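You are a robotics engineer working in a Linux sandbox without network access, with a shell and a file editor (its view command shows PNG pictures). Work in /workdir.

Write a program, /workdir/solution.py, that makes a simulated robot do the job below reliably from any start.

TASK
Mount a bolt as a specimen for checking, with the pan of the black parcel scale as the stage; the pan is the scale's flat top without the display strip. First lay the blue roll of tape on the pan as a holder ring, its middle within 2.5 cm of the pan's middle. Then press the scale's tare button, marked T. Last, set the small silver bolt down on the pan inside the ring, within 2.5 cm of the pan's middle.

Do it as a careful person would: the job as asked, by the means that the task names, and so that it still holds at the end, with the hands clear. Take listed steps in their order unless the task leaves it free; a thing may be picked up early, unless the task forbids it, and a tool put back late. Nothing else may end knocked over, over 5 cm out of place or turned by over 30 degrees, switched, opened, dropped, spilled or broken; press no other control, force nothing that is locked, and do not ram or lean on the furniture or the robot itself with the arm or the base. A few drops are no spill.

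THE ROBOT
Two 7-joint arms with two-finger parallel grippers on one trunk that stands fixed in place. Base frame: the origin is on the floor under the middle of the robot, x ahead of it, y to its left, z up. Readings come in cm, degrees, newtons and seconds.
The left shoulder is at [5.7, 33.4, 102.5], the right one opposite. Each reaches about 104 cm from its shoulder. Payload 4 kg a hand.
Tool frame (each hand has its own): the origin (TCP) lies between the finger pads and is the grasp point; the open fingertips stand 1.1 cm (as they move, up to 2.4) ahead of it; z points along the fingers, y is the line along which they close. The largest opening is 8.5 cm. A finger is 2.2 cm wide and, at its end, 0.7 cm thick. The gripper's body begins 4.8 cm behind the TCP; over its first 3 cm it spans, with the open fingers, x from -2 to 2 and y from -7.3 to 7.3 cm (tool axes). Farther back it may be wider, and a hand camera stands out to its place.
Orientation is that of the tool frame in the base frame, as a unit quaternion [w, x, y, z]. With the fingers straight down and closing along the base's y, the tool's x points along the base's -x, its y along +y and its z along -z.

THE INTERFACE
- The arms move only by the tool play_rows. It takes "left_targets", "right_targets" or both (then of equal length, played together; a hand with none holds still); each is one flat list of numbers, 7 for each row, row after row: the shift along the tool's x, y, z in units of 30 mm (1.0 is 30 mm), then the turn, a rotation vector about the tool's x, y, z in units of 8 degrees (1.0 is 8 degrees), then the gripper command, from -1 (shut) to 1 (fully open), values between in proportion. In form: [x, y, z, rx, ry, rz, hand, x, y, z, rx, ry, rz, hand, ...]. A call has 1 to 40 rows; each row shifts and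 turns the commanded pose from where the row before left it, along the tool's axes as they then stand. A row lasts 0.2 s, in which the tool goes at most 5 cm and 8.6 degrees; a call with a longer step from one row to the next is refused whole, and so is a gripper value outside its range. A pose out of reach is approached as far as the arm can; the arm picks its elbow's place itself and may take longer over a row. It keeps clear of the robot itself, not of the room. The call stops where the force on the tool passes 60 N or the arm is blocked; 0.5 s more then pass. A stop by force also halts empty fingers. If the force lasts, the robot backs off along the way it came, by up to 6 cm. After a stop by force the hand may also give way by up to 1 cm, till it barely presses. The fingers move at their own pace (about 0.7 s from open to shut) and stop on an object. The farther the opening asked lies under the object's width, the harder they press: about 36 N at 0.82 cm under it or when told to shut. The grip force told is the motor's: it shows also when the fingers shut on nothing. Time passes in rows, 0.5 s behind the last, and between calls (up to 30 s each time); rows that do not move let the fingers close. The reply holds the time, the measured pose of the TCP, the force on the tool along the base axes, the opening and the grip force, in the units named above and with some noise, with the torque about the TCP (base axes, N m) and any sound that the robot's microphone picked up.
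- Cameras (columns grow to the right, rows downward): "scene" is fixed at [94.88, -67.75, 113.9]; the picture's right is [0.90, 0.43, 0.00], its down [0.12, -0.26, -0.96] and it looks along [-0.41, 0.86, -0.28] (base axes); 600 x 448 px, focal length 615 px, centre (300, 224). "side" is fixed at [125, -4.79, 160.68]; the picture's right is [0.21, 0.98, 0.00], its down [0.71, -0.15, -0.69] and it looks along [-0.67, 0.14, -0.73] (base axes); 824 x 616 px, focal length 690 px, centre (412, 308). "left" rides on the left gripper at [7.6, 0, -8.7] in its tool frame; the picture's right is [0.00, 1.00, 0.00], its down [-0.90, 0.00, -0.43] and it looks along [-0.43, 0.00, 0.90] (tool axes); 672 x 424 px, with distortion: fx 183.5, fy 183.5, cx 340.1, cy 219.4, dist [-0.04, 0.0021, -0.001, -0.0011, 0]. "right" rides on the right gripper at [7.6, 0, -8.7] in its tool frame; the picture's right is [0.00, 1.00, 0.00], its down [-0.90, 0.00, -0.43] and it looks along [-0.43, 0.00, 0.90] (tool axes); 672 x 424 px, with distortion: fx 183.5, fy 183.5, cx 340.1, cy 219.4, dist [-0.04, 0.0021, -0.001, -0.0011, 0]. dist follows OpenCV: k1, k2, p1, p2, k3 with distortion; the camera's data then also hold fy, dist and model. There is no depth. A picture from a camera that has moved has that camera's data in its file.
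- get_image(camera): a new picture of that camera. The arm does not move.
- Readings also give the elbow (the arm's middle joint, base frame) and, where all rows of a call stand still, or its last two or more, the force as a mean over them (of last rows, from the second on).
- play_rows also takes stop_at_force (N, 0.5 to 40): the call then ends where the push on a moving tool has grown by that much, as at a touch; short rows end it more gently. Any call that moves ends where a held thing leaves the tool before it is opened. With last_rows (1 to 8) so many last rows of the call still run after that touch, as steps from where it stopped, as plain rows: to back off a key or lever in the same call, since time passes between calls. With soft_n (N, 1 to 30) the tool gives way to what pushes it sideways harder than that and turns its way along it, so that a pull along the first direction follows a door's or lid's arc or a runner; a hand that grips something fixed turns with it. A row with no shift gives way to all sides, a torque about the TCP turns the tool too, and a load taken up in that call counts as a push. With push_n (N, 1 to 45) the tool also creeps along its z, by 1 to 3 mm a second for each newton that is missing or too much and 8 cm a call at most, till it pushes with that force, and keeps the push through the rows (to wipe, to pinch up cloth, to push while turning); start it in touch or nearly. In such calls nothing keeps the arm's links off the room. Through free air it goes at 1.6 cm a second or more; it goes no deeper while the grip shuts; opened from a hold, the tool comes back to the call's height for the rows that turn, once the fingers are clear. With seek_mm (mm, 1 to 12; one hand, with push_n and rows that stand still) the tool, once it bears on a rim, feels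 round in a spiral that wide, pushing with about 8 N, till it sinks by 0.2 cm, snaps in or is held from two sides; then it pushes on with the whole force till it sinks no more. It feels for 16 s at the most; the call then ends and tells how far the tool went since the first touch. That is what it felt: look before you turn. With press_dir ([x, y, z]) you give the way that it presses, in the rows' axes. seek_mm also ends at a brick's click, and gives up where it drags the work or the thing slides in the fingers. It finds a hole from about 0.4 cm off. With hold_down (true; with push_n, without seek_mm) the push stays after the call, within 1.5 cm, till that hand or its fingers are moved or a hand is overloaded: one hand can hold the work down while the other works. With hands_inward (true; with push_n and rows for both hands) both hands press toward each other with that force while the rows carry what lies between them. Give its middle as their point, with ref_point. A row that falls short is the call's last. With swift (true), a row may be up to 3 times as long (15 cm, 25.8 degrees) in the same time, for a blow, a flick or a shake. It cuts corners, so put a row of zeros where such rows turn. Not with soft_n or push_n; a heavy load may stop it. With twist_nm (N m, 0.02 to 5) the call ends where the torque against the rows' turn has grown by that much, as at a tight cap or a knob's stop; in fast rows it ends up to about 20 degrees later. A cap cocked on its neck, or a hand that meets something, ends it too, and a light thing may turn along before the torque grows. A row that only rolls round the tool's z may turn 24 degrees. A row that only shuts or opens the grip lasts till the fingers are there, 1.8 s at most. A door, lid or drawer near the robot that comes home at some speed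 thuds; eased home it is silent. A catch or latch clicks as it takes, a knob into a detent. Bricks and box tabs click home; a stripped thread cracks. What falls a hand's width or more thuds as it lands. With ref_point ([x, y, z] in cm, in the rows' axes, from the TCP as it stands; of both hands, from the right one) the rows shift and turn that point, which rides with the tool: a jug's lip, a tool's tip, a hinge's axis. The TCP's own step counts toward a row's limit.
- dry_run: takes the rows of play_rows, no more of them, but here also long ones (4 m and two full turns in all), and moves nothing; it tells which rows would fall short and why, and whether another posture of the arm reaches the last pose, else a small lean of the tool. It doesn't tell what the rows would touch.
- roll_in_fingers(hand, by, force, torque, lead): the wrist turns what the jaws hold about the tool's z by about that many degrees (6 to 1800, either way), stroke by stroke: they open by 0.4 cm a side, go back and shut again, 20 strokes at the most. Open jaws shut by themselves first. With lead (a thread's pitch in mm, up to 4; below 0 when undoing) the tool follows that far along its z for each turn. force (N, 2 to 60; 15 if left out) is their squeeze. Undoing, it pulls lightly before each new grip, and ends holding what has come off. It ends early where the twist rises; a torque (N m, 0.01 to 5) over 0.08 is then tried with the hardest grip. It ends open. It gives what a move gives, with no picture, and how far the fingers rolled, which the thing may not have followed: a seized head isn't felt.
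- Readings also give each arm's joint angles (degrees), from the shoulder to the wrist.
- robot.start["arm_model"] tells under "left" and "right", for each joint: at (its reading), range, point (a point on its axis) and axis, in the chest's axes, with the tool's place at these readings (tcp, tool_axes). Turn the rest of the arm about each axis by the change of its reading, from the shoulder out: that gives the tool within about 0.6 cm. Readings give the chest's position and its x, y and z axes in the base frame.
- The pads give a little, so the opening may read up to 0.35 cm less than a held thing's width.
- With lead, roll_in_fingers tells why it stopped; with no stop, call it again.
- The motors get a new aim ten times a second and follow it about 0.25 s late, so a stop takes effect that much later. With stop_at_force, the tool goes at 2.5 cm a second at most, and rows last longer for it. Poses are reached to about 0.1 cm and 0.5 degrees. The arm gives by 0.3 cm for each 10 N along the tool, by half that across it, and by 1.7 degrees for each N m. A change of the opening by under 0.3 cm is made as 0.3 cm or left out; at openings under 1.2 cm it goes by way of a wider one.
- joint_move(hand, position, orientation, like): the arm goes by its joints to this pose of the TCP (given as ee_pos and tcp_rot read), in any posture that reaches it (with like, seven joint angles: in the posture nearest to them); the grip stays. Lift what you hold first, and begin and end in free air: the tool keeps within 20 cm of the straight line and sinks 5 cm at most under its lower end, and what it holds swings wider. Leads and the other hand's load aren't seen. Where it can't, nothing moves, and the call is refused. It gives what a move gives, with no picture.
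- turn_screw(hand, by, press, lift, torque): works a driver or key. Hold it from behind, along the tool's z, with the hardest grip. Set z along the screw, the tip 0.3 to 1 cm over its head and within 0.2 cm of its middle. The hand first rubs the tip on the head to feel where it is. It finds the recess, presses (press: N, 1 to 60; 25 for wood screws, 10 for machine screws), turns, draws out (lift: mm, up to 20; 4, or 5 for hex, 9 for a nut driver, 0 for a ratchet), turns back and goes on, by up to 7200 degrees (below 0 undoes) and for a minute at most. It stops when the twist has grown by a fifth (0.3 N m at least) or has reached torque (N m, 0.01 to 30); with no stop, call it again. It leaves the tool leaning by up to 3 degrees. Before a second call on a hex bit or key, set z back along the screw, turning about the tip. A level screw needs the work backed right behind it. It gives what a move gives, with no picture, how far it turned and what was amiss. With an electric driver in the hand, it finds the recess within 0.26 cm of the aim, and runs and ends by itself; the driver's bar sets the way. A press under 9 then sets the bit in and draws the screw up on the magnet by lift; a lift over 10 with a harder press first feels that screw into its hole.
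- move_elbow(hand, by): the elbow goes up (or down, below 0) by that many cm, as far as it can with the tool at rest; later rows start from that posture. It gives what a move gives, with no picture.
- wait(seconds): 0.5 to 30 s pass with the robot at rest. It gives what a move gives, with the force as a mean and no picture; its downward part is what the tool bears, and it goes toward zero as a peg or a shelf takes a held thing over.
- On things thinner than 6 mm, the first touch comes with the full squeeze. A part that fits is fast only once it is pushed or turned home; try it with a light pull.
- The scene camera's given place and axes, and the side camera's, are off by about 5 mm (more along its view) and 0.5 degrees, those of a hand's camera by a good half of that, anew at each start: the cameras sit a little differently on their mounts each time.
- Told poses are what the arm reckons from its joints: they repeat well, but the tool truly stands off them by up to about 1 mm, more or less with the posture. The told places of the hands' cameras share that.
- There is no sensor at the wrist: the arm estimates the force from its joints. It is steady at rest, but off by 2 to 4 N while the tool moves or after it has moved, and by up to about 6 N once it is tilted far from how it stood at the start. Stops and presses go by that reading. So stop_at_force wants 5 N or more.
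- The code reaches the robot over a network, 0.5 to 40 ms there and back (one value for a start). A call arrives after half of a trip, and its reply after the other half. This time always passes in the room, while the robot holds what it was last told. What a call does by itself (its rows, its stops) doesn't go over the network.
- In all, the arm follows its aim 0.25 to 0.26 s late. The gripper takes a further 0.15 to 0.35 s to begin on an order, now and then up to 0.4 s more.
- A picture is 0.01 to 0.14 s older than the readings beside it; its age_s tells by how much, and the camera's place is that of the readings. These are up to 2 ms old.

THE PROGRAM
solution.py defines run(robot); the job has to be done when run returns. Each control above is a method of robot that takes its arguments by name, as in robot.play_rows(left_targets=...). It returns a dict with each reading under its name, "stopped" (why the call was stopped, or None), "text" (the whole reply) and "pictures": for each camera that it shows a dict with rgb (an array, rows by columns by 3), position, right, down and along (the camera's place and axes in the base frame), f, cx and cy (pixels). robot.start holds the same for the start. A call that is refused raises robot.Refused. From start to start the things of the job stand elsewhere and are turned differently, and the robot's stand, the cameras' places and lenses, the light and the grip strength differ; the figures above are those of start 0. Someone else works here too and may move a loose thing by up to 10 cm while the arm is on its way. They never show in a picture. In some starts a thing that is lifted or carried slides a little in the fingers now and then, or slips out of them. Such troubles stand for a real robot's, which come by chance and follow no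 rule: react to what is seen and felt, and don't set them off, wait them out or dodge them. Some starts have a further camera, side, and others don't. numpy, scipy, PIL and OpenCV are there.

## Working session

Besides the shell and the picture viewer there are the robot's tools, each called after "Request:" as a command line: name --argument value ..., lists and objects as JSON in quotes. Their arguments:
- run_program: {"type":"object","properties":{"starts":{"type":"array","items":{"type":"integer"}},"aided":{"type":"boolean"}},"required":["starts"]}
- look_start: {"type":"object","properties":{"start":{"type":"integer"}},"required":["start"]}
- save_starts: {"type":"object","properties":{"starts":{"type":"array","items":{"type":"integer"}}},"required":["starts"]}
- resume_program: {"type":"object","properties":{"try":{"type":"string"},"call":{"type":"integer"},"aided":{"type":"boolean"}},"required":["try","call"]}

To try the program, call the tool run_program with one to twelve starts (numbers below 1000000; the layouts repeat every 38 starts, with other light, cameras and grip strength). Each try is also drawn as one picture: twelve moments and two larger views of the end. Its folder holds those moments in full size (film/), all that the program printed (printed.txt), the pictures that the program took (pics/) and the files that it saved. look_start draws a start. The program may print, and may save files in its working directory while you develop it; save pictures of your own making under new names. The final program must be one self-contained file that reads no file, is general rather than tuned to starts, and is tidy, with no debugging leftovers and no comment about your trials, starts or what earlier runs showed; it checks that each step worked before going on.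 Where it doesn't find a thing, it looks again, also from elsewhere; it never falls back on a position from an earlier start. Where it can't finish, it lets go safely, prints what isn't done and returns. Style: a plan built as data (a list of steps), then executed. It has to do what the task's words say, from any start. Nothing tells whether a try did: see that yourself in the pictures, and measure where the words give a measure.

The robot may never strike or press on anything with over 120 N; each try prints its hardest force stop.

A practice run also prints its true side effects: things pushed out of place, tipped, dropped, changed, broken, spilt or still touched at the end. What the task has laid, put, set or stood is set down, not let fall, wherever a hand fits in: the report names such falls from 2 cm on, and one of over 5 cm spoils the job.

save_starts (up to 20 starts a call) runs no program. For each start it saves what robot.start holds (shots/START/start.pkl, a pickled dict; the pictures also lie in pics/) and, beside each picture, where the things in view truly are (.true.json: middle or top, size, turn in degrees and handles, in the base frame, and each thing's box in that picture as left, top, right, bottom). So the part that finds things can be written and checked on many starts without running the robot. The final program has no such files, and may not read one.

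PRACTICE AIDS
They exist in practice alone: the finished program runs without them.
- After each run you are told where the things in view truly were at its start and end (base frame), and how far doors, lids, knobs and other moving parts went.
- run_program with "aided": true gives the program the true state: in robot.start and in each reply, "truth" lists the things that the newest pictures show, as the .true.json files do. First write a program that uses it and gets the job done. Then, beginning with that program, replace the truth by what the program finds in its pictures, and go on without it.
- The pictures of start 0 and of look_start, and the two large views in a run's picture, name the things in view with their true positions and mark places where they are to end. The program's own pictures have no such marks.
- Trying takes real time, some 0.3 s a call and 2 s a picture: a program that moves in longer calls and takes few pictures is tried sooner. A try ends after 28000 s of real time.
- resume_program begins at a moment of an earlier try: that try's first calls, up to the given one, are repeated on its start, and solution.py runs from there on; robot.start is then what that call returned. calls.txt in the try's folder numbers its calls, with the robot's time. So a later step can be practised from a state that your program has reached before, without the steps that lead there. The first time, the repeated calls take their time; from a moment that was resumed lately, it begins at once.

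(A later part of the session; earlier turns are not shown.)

View /workdir/v/s1.png

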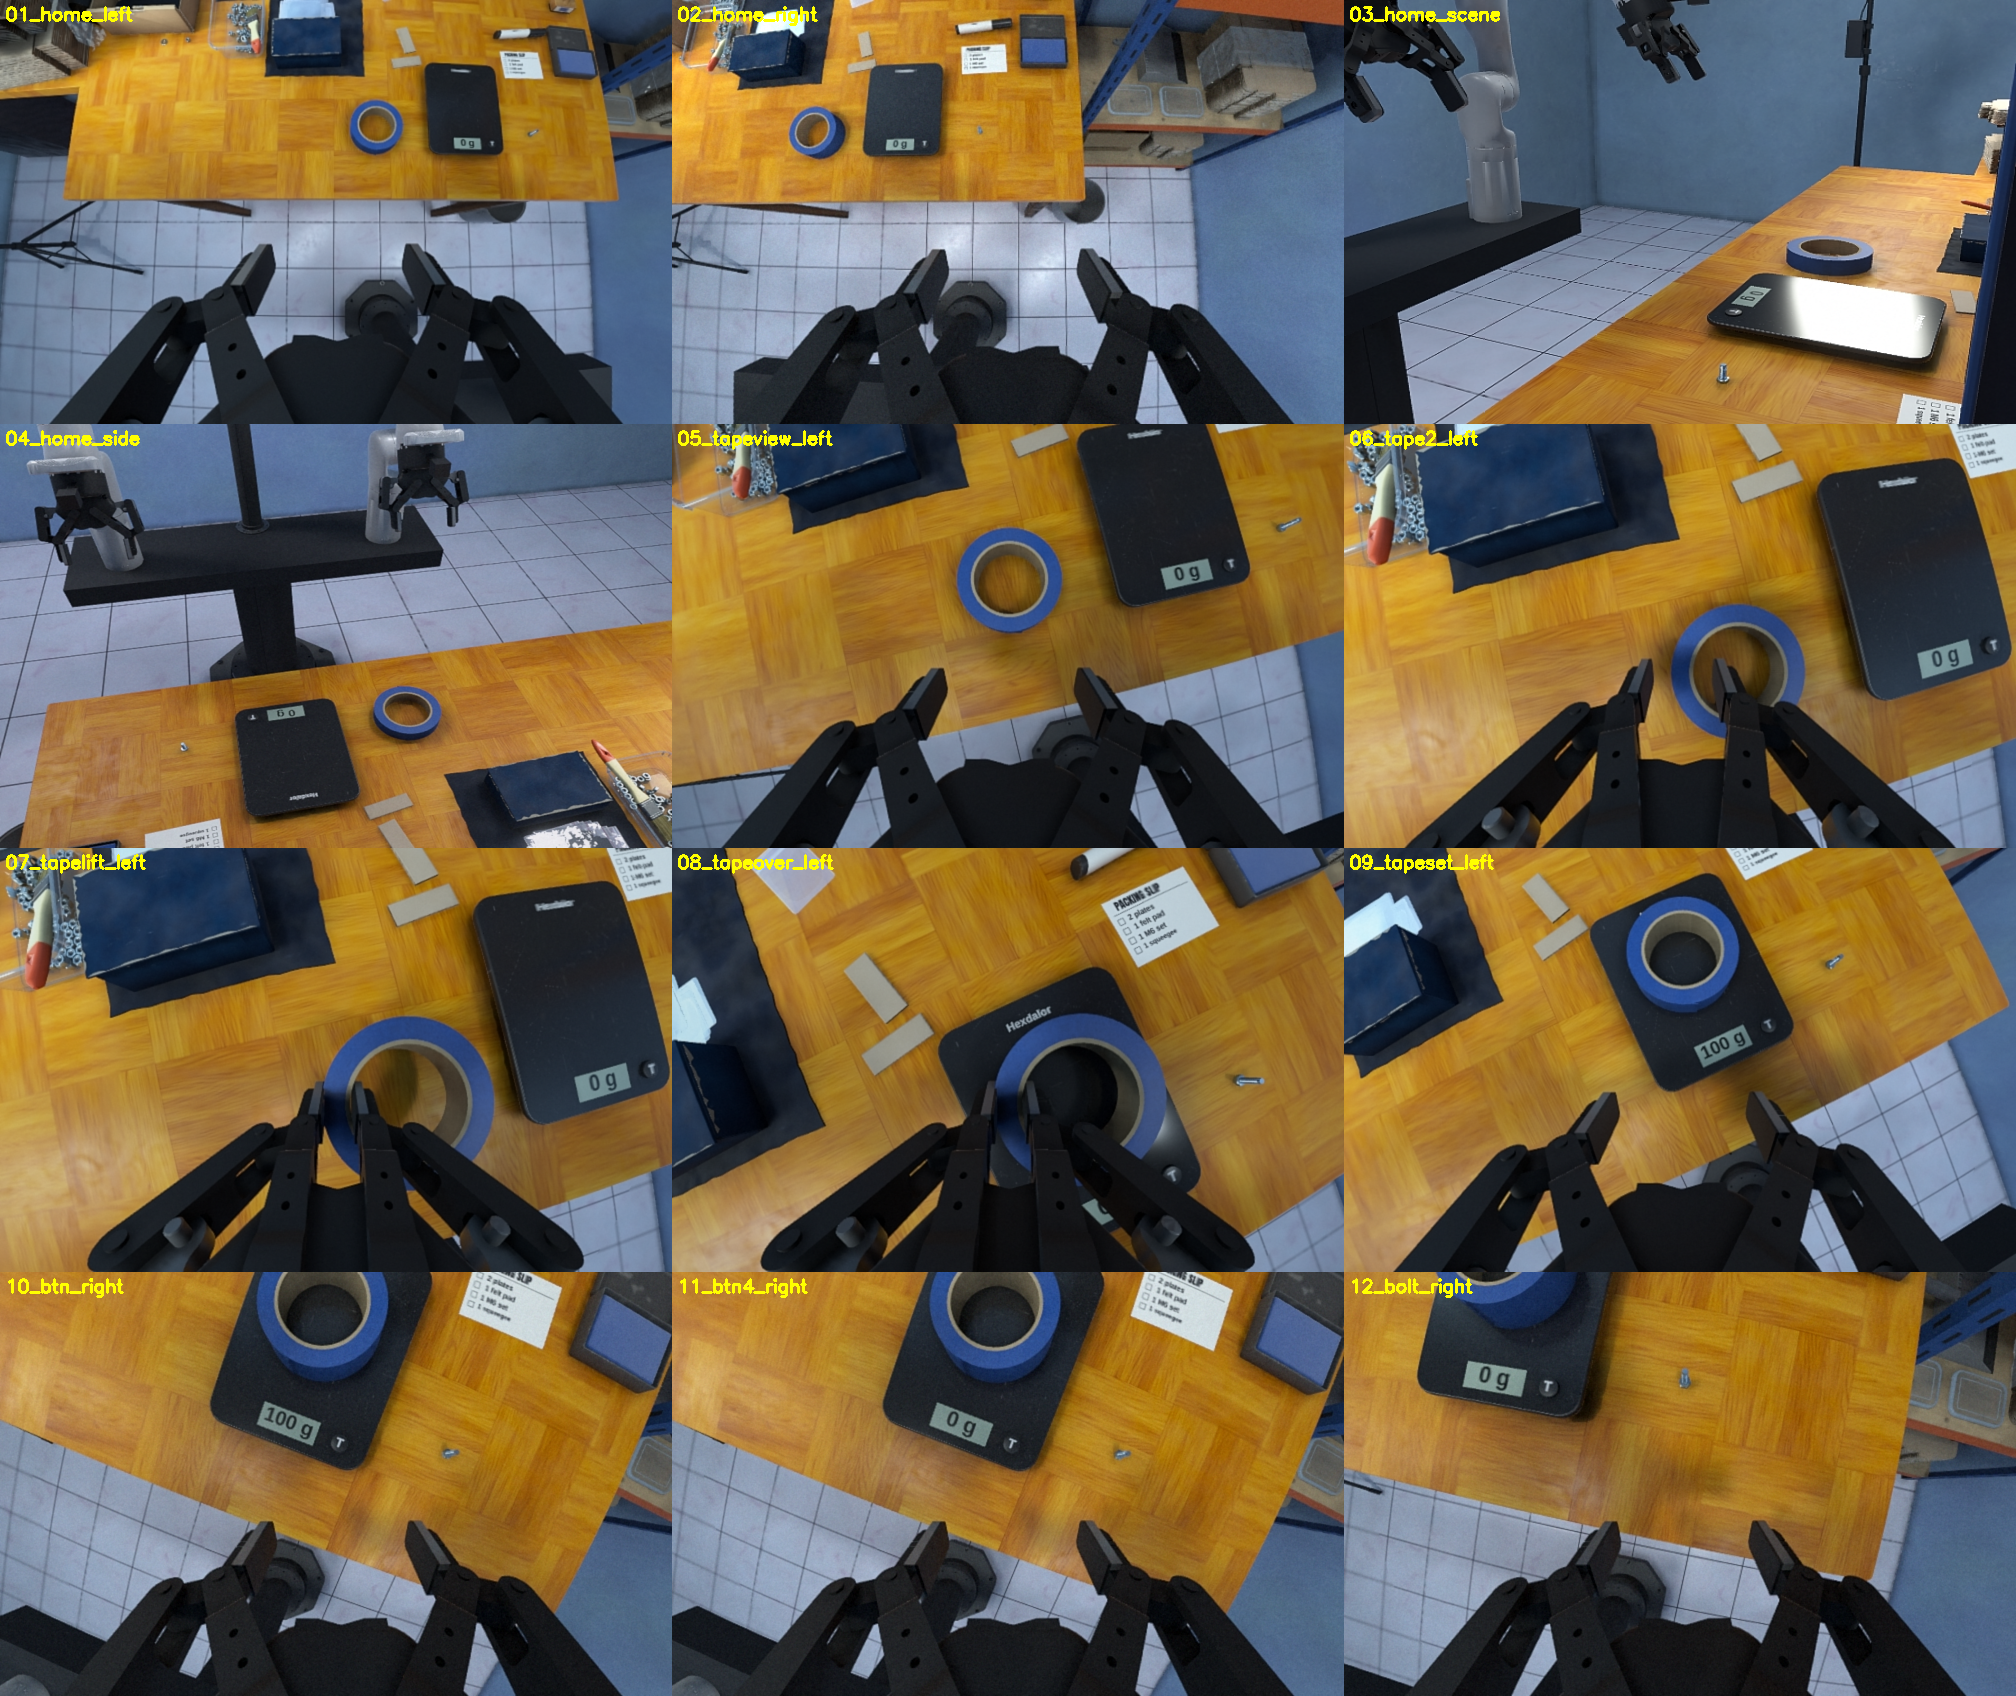

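View /workdir/v/s2.png

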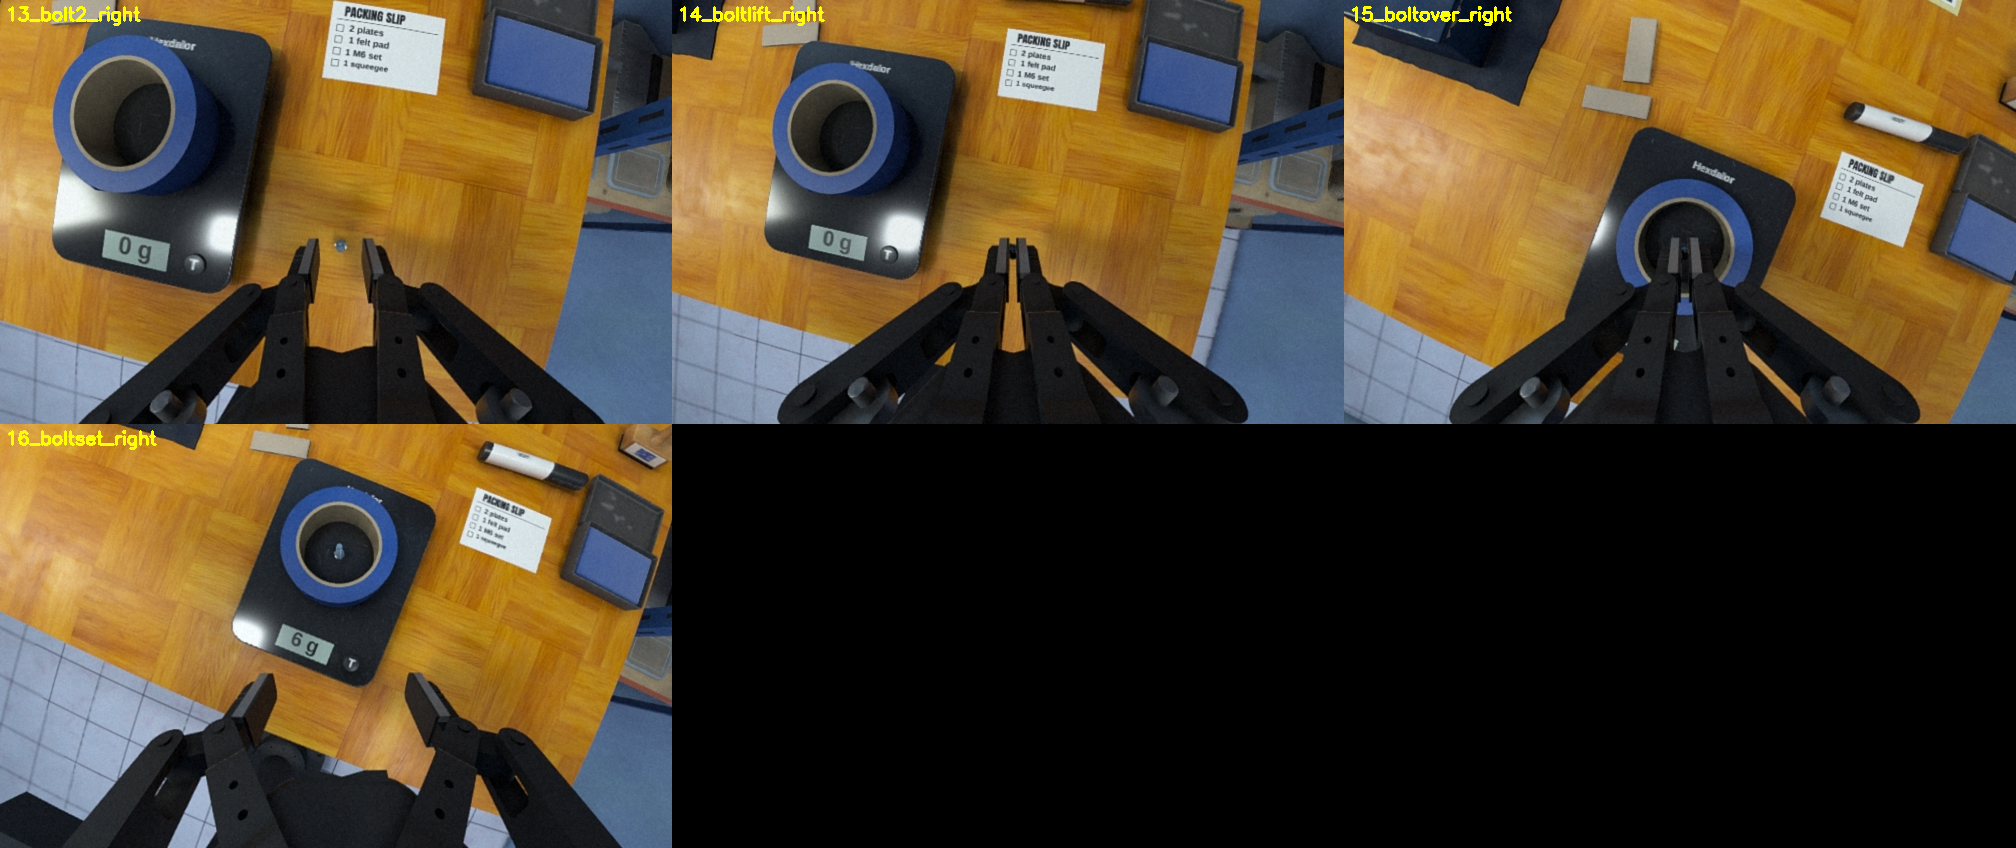

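```bash
cd /workdir && for s in 0 1 7 21; do echo == $s; grep -E "^(set|press|down|grip|lift) |TRUE tape(lift|over)|TRUE bolt(lift|over|set)|TXT" runs/005_start$s/printed.txt | sed -E "s/ J \[[^]]*\] el \[[^]]*\]//; s/pics.*//" | cut -c1-260; done
```

```text
== 0
down left t 20.5 p [75.4  22.6  83.05] err [-0.03 -0.02 -0.03] 0.25 F [1.0, -1.6, -0.4] w 4.24 0.0 stop None 
grip left t 22.4 p [75.37 22.56 83.06]  F [-0.6, -0.8, 0.0] w 1.92 35.7 stop None 
lift left t 23.7 p [75.46 22.66 86.4 ] err [0.03 0.04 0.02] 0.24 F [1.1, 1.7, -0.7] w 1.92 36.4 stop None 
   TRUE tapelift [('masking tape', [75.0, 18.1, 84.6], 1, -91.0), ('bolt', [75.0, -19.0, 81.0], 0, -90.0), ('parcel scale', [80.0, -2.0, 80.9], 0, -90.0)]
   TRUE tapeover [('masking tape', [81.9, -2.0, 84.5], 4, -101.0), ('bolt', [75.0, -19.0, 81.0], 0, -90.0), ('parcel scale', [80.0, -2.0, 80.9], 0, -90.0)]
set left t 28.2 p [83.17  2.4  85.21] err [-0.05 -0.01  0.73] 0.14 F [0.9, 1.2, 3.1] w 1.84 35.7 stop stopped in row 6 (left hand): the force on the tool changed by as much as was asked; the commanded pose now lies on the row's line, as far along as the tool g
   TXT stopped in row 6 (left hand): the force on the tool changed by as much as was asked; the commanded pose now lies on the row's line, as far along as the tool got
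grip left t 29.5 p [83.17  2.4  85.21]  F [0.0, 0.9, 1.2] w 4.24 0.0 stop None 
press right t 42.4 p [71.62 -7.39 84.53] err [0.04 0.04 0.76] 0.06 F [-0.3, -0.7, 5.1] w 0.0 25.4 stop stopped in row 11 (right hand): the force on the tool changed by as much as was asked; the commanded pose now lies on the row's line, as far along as the too
   TXT heard: click
   TXT stopped in row 11 (right hand): the force on the tool changed by as much as was asked; the commanded pose now lies on the row's line, as far along as the tool got
down right t 50.5 p [ 74.38 -19.14  83.33] err [ 0.02 -0.01  0.03] 0.31 F [1.0, -0.2, 3.6] w 3.0 0.0 stop None 
grip right t 51.7 p [ 74.38 -19.14  83.34]  F [1.0, -0.3, 3.4] w 0.55 33.4 stop None 
lift right t 53.4 p [ 74.28 -19.22  88.49] err [-0.08 -0.09 -0.01] 0.14 F [0.4, -0.9, -0.1] w 0.55 33.5 stop None 
   TRUE boltlift [('masking tape', [81.8, -1.9, 83.0], 0, -101.0), ('bolt', [74.9, -19.1, 86.1], 0, -91.0), ('parcel scale', [80.0, -2.0, 80.9], 0, -90.0)]
   TRUE boltover [('masking tape', [81.8, -1.9, 83.0], 0, -101.0), ('bolt', [81.8, -2.0, 86.0], 0, -80.0), ('parcel scale', [80.0, -2.0, 80.9], 0, -90.0)]
down right t 57.5 p [81.26 -2.3  85.75] err [ 0.07 -0.05  0.05] 0.29 F [0.9, 0.2, 2.2] w 0.55 34.1 stop None 
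set right t 59.1 p [81.23 -2.18 85.14] err [0.04 0.07 0.34] 0.36 F [0.2, -1.1, 4.5] w 0.55 33.8 stop None 
grip right t 60.2 p [81.18 -2.21 84.88]  F [2.3, -0.2, 0.9] w 2.21 0.0 stop None 
   TRUE boltset [('masking tape', [81.8, -1.9, 83.0], 0, -101.0), ('bolt', [81.8, -1.9, 82.8], 0, -81.0), ('parcel scale', [80.0, -2.0, 80.9], 0, -90.0)]
== 1
down left t 23.5 p [70.01 32.65 83.02] err [-0.02  0.04 -0.03] 0.10 F [-0.4, 0.1, 2.4] w 4.23 0.1 stop None 
grip left t 25.4 p [70.   32.67 83.02]  F [-0.4, 0.4, 2.4] w 1.96 43.3 stop None 
lift left t 26.7 p [69.96 32.56 86.36] err [-0.07 -0.05  0.01] 0.51 F [1.0, 0.1, -0.4] w 1.96 42.7 stop None 
   TRUE tapelift [('masking tape', [69.9, 27.9, 84.6], 1, -91.0), ('bolt', [70.0, -9.0, 81.0], 0, -90.0), ('parcel scale', [75.0, 8.0, 80.9], 0, -90.0)]
   TRUE tapeover [('masking tape', [76.9, 8.0, 84.5], 0, -106.0), ('bolt', [70.0, -9.0, 81.0], 0, -90.0), ('parcel scale', [75.0, 8.0, 80.9], 0, -90.0)]
set left t 31.8 p [78.08 12.54 84.85] err [0.07 0.09 0.4 ] 0.27 F [-0.7, 0.1, 1.7] w 1.96 43.1 stop stopped in row 7 (left hand): the force on the tool changed by as much as was asked; the commanded pose now lies on the row's line, as far along as the tool got
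   TXT stopped in row 7 (left hand): the force on the tool changed by as much as was asked; the commanded pose now lies on the row's line, as far along as the tool got
grip left t 33.1 p [78.08 12.54 84.85]  F [-0.5, 0.1, 1.2] w 4.17 0.0 stop None 
press right t 44.2 p [66.55  2.59 84.56] err [-0.02 -0.01  0.79] 0.11 F [-1.2, -0.6, 3.1] w 0.0 33.0 stop stopped in row 10 (right hand): the force on the tool changed by as much as was asked; the commanded pose now lies on the row's line, as far along as the 
   TXT heard: click
   TXT stopped in row 10 (right hand): the force on the tool changed by as much as was asked; the commanded pose now lies on the row's line, as far along as the tool got
down right t 51.7 p [69.29 -9.23 83.21] err [-0.1   0.   -0.09] 0.33 F [-0.7, -0.2, 0.2] w 3.01 0.1 stop None 
grip right t 53.0 p [69.35 -9.3  83.21]  F [-1.6, -0.3, -0.1] w 0.56 40.9 stop None 
lift right t 54.9 p [69.37 -9.19 88.56] err [-0.02  0.04  0.06] 0.34 F [-0.5, -0.4, 0.9] w 0.56 40.9 stop None 
   TRUE boltlift [('masking tape', [73.9, 7.2, 83.0], 0, -106.0), ('bolt', [70.1, -9.0, 86.4], 1, -90.0), ('parcel scale', [75.0, 8.0, 80.9], 0, -90.0)]
   TRUE boltover [('masking tape', [73.9, 7.2, 83.0], 0, -106.0), ('bolt', [76.8, 8.1, 86.1], 0, -81.0), ('parcel scale', [75.0, 8.0, 80.9], 0, -90.0)]
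down right t 59.0 p [76.36  7.76 86.33] err [0.13 0.09 0.63] 0.43 F [-2.6, 1.4, 6.3] w 0.56 40.3 stop None 
set right t 60.5 p [76.39  7.74 86.31] err [0.16 0.07 1.51] 0.45 F [-1.0, 0.4, 0.1] w 0.56 40.9 stop stopped in row 5 (right hand): the force on the tool changed by as much as was asked; the commanded pose now lies on the row's line, as far along as the tool g
   TXT stopped in row 5 (right hand): the force on the tool changed by as much as was asked; the commanded pose now lies on the row's line, as far along as the tool got
grip right t 61.6 p [76.38  7.75 86.3 ]  F [-1.1, -0.1, 0.3] w 2.2 0.1 stop None 
   TRUE boltset [('masking tape', [74.6, 7.0, 83.0], 0, -110.0), ('bolt', [77.0, 7.8, 82.8], 0, -84.0), ('parcel scale', [75.0, 8.0, 80.9], 0, -90.0)]
== 7
down left t 23.8 p [55.9  22.93 83.07] err [-0.    0.03  0.02] 0.20 F [1.0, 0.9, -0.6] w 4.28 0.1 stop None 
grip left t 25.1 p [55.89 22.95 83.05]  F [-0.7, 0.7, 0.0] w 1.81 29.8 stop None 
lift left t 26.6 p [55.92 22.9  86.35] err [ 0.02 -0.   -0.  ] 0.20 F [1.0, 0.7, -2.6] w 0.0 23.7 stop stopped in row 4 (left hand): the held thing left the tool; the commanded pose is now the measured one 
   TXT stopped in row 4 (left hand): the held thing left the tool; the commanded pose is now the measured one
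   TRUE tapelift [('masking tape', [55.6, 17.9, 81.2], 0, -90.0), ('bolt', [60.0, -19.0, 81.0], 0, -90.0), ('parcel scale', [65.0, -2.0, 80.9], 0, -90.0)]
   TRUE tapeover [('masking tape', [55.6, 17.9, 81.2], 0, -90.0), ('bolt', [60.0, -19.0, 81.0], 0, -90.0), ('parcel scale', [65.0, -2.0, 80.9], 0, -90.0)]
set left t 31.8 p [68.79  2.24 84.41] err [-0.01  0.08 -0.04] 0.34 F [1.1, 0.6, -0.9] w 0.0 24.4 stop None 
grip left t 33.1 p [68.76  2.15 84.41]  F [1.1, 0.4, -0.4] w 4.24 0.1 stop None 
press right t 44.2 p [56.6  -7.3  84.52] err [0.02 0.11 0.75] 0.29 F [0.9, 0.4, 0.3] w 0.0 19.6 stop stopped in row 11 (right hand): the force on the tool changed by as much as was asked; the commanded pose now lies on the row's line, as far along as the tool 
   TXT heard: click
   TXT stopped in row 11 (right hand): the force on the tool changed by as much as was asked; the commanded pose now lies on the row's line, as far along as the tool got
down right t 51.6 p [ 59.47 -19.08  83.28] err [-0.03  0.05  0.01] 0.18 F [0.2, 0.0, -2.7] w 2.92 0.1 stop None 
grip right t 52.9 p [ 59.46 -19.08  83.29]  F [0.1, 0.7, -2.3] w 0.57 27.8 stop None 
lift right t 54.6 p [ 59.54 -19.11  88.46] err [ 0.04  0.02 -0.01] 0.18 F [0.5, 0.6, -1.7] w 0.57 27.9 stop None 
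   TRUE boltlift [('masking tape', [55.6, 17.9, 81.2], 0, -90.0), ('bolt', [60.1, -19.0, 86.2], 1, -94.0), ('parcel scale', [65.0, -2.0, 80.9], 0, -90.0)]
   TRUE boltover [('masking tape', [55.6, 17.9, 81.2], 0, -90.0), ('bolt', [66.8, -2.0, 86.1], 0, -81.0), ('parcel scale', [65.0, -2.0, 80.9], 0, -90.0)]
down right t 58.8 p [66.36 -2.21 85.68] err [0.02 0.03 0.01] 0.27 F [-1.5, 1.2, -0.9] w 0.57 28.0 stop None 
set right t 60.3 p [66.39 -2.18 85.07] err [0.05 0.06 0.3 ] 0.21 F [-1.7, 0.4, 3.0] w 0.57 27.8 stop None 
grip right t 61.9 p [66.37 -2.2  85.06]  F [0.0, 0.9, -1.6] w 2.21 0.1 stop None 
   TRUE boltset [('masking tape', [55.6, 17.9, 81.2], 0, -90.0), ('bolt', [66.8, -1.9, 82.8], 0, -82.0), ('parcel scale', [65.0, -2.0, 80.9], 0, -90.0)]
== 21
down left t 24.0 p [66.35 12.34 83.  ] err [-0.02 -0.08 -0.08] 0.23 F [-1.3, 0.7, -0.5] w 4.32 0.0 stop None 
grip left t 25.8 p [66.37 12.37 83.09]  F [-1.3, 0.9, -0.4] w 1.96 29.3 stop None 
lift left t 27.1 p [66.32 12.42 86.41] err [-0.05  0.    0.03] 0.33 F [-0.5, -0.5, -2.5] w 1.96 29.6 stop None 
   TRUE tapelift [('masking tape', [65.1, 7.9, 84.6], 0, -89.0), ('bolt', [65.0, -29.0, 81.0], 0, -90.0), ('parcel scale', [70.0, -12.0, 80.9], 0, -90.0)]
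   TRUE tapeover [('masking tape', [71.8, -12.1, 84.6], 0, -100.0), ('bolt', [65.0, -29.0, 81.0], 0, -90.0), ('parcel scale', [70.0, -12.0, 80.9], 0, -90.0)]
set left t 31.8 p [74.07 -7.92 84.89] err [0.06 0.02 0.41] 0.67 F [-2.1, 0.4, 2.3] w 1.96 29.9 stop None 
grip left t 33.5 p [74.06 -7.91 84.87]  F [-1.6, 0.1, -1.0] w 4.16 0.1 stop None 
press right t 45.8 p [ 61.57 -17.51  84.47] err [-0.02 -0.06  0.7 ] 0.27 F [2.3, -1.4, 1.5] w 0.0 19.9 stop stopped in row 11 (right hand): the force on the tool changed by as much as was asked; the commanded pose now lies on the row's line, as far along as th
   TXT heard: click
   TXT stopped in row 11 (right hand): the force on the tool changed by as much as was asked; the commanded pose now lies on the row's line, as far along as the tool got
down right t 52.2 p [ 64.46 -29.05  83.35] err [-0.02 -0.01  0.08] 0.39 F [0.6, -0.3, -1.3] w 3.0 0.1 stop None 
grip right t 53.5 p [ 64.46 -29.05  83.35]  F [0.6, -0.3, -1.2] w 0.6 28.3 stop None 
lift right t 55.2 p [ 64.44 -29.06  88.47] err [-0.04 -0.02  0.  ] 0.42 F [0.0, -0.2, -1.8] w 0.6 28.6 stop None 
   TRUE boltlift [('masking tape', [71.9, -12.0, 83.0], 0, -101.0), ('bolt', [65.0, -29.1, 86.1], 1, -91.0), ('parcel scale', [70.0, -12.0, 80.9], 0, -90.0)]
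   TRUE boltover [('masking tape', [71.9, -12.0, 83.0], 0, -101.0), ('bolt', [71.8, -12.0, 86.0], 0, -77.0), ('parcel scale', [70.0, -12.0, 80.9], 0, -90.0)]
down right t 59.4 p [ 71.39 -12.18  85.72] err [ 0.08 -0.02  0.05] 0.48 F [0.8, 0.5, -0.4] w 0.6 28.5 stop None 
set right t 61.4 p [ 71.31 -12.16  85.13] err [ 0.   -0.    0.36] 0.16 F [0.2, 0.2, 0.8] w 0.6 27.7 stop stopped in row 5 (right hand): the force on the tool changed by as much as was asked; the commanded pose now lies on the row's line, as far along as the to
   TXT stopped in row 5 (right hand): the force on the tool changed by as much as was asked; the commanded pose now lies on the row's line, as far along as the tool got
grip right t 62.5 p [ 71.3  -12.16  85.12]  F [0.3, 0.3, 0.2] w 2.2 0.1 stop None 
   TRUE boltset [('masking tape', [71.9, -12.0, 83.0], 0, -101.0), ('bolt', [71.9, -12.0, 82.8], 0, -77.0), ('parcel scale', [70.0, -12.0, 80.9], 0, -90.0)]
```

```bash
cd /workdir && grep -E "TRUE" runs/005_start1/printed.txt | cut -c1-200; cat runs/005_start1/calls.txt | cut -c1-160 | head -60
```

```text
   TRUE home [('masking tape', [70.0, 28.0, 81.2], 0, -90.0), ('bolt', [70.0, -9.0, 81.0], 0, -90.0), ('parcel scale', [75.0, 8.0, 80.9], 0, -90.0)]
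   TRUE home [('masking tape', [70.0, 28.0, 81.2], 0, -90.0), ('bolt', [70.0, -9.0, 81.0], 0, -90.0), ('parcel scale', [75.0, 8.0, 80.9], 0, -90.0)]
   TRUE home [('masking tape', [70.0, 28.0, 81.2], 0, -90.0), ('bolt', [70.0, -9.0, 81.0], 0, -90.0), ('parcel scale', [75.0, 8.0, 80.9], 0, -90.0)]
   TRUE home [('masking tape', [70.0, 28.0, 81.2], 0, -90.0), ('bolt', [70.0, -9.0, 81.0], 0, -90.0), ('parcel scale', [75.0, 8.0, 80.9], 0, -90.0)]
   TRUE tapeview [('masking tape', [70.0, 28.0, 81.2], 0, -90.0), ('bolt', [70.0, -9.0, 81.0], 0, -90.0), ('parcel scale', [75.0, 8.0, 80.9], 0, -90.0)]
   TRUE tape2 [('masking tape', [70.0, 28.0, 81.2], 0, -90.0), ('bolt', [70.0, -9.0, 81.0], 0, -90.0), ('parcel scale', [75.0, 8.0, 80.9], 0, -90.0)]
   TRUE tapelift [('masking tape', [69.9, 27.9, 84.6], 1, -91.0), ('bolt', [70.0, -9.0, 81.0], 0, -90.0), ('parcel scale', [75.0, 8.0, 80.9], 0, -90.0)]
   TRUE tapeover [('masking tape', [76.9, 8.0, 84.5], 0, -106.0), ('bolt', [70.0, -9.0, 81.0], 0, -90.0), ('parcel scale', [75.0, 8.0, 80.9], 0, -90.0)]
   TRUE tapeset [('masking tape', [76.8, 8.1, 83.0], 0, -106.0), ('bolt', [70.0, -9.0, 81.0], 0, -90.0), ('parcel scale', [75.0, 8.0, 80.9], 0, -90.0)]
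   TRUE btn [('masking tape', [76.8, 8.1, 83.0], 0, -106.0), ('bolt', [70.0, -9.0, 81.0], 0, -90.0), ('parcel scale', [75.0, 8.0, 80.9], 0, -90.0)]
   TRUE btn4 [('masking tape', [73.9, 7.2, 83.0], 0, -106.0), ('bolt', [70.0, -9.0, 81.0], 0, -90.0), ('parcel scale', [75.0, 8.0, 80.9], 0, -90.0)]
   TRUE bolt [('masking tape', [73.9, 7.2, 83.0], 0, -106.0), ('bolt', [70.0, -9.0, 81.0], 0, -90.0), ('parcel scale', [75.0, 8.0, 80.9], 0, -90.0)]
   TRUE bolt2 [('masking tape', [73.9, 7.2, 83.0], 0, -106.0), ('bolt', [70.0, -9.0, 81.0], 0, -90.0), ('parcel scale', [75.0, 8.0, 80.9], 0, -90.0)]
   TRUE boltlift [('masking tape', [73.9, 7.2, 83.0], 0, -106.0), ('bolt', [70.1, -9.0, 86.4], 1, -90.0), ('parcel scale', [75.0, 8.0, 80.9], 0, -90.0)]
   TRUE boltover [('masking tape', [73.9, 7.2, 83.0], 0, -106.0), ('bolt', [76.8, 8.1, 86.1], 0, -81.0), ('parcel scale', [75.0, 8.0, 80.9], 0, -90.0)]
   TRUE boltset [('masking tape', [74.6, 7.0, 83.0], 0, -110.0), ('bolt', [77.0, 7.8, 82.8], 0, -84.0), ('parcel scale', [75.0, 8.0, 80.9], 0, -90.0)]
1 9.4 s joint_move
2 18.2 s joint_move
3 18.2 s get_image
4 18.3 s get_image
5 18.3 s get_image
6 18.3 s get_image
7 19.8 s play_rows
8 19.8 s get_image
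9 21.7 s play_rows
10 21.7 s get_image
11 23.5 s play_rows
12 25.4 s play_rows
13 26.7 s play_rows
14 26.7 s get_image
15 29.5 s play_rows
16 29.6 s get_image
17 31.8 s play_rows
18 33.1 s play_rows
19 34.2 s play_rows
20 35.8 s play_rows
21 35.8 s get_image
22 37.6 s play_rows
23 39.8 s play_rows
24 39.8 s get_image
25 41.6 s play_rows
26 44.2 s play_rows
27 44.9 s play_rows
28 46.0 s play_rows
29 46.0 s get_image
30 47.8 s play_rows
31 47.8 s get_image
32 50.1 s play_rows
33 50.1 s get_image
34 51.7 s play_rows
35 53.0 s play_rows
36 54.9 s play_rows
37 54.9 s get_image
38 57.4 s play_rows
39 57.4 s get_image
40 59.0 s play_rows
41 60.5 s play_rows
42 61.6 s play_rows
43 62.7 s play_rows
44 64.7 s play_rows
45 64.7 s get_image
46 67.0 s play_rows
```

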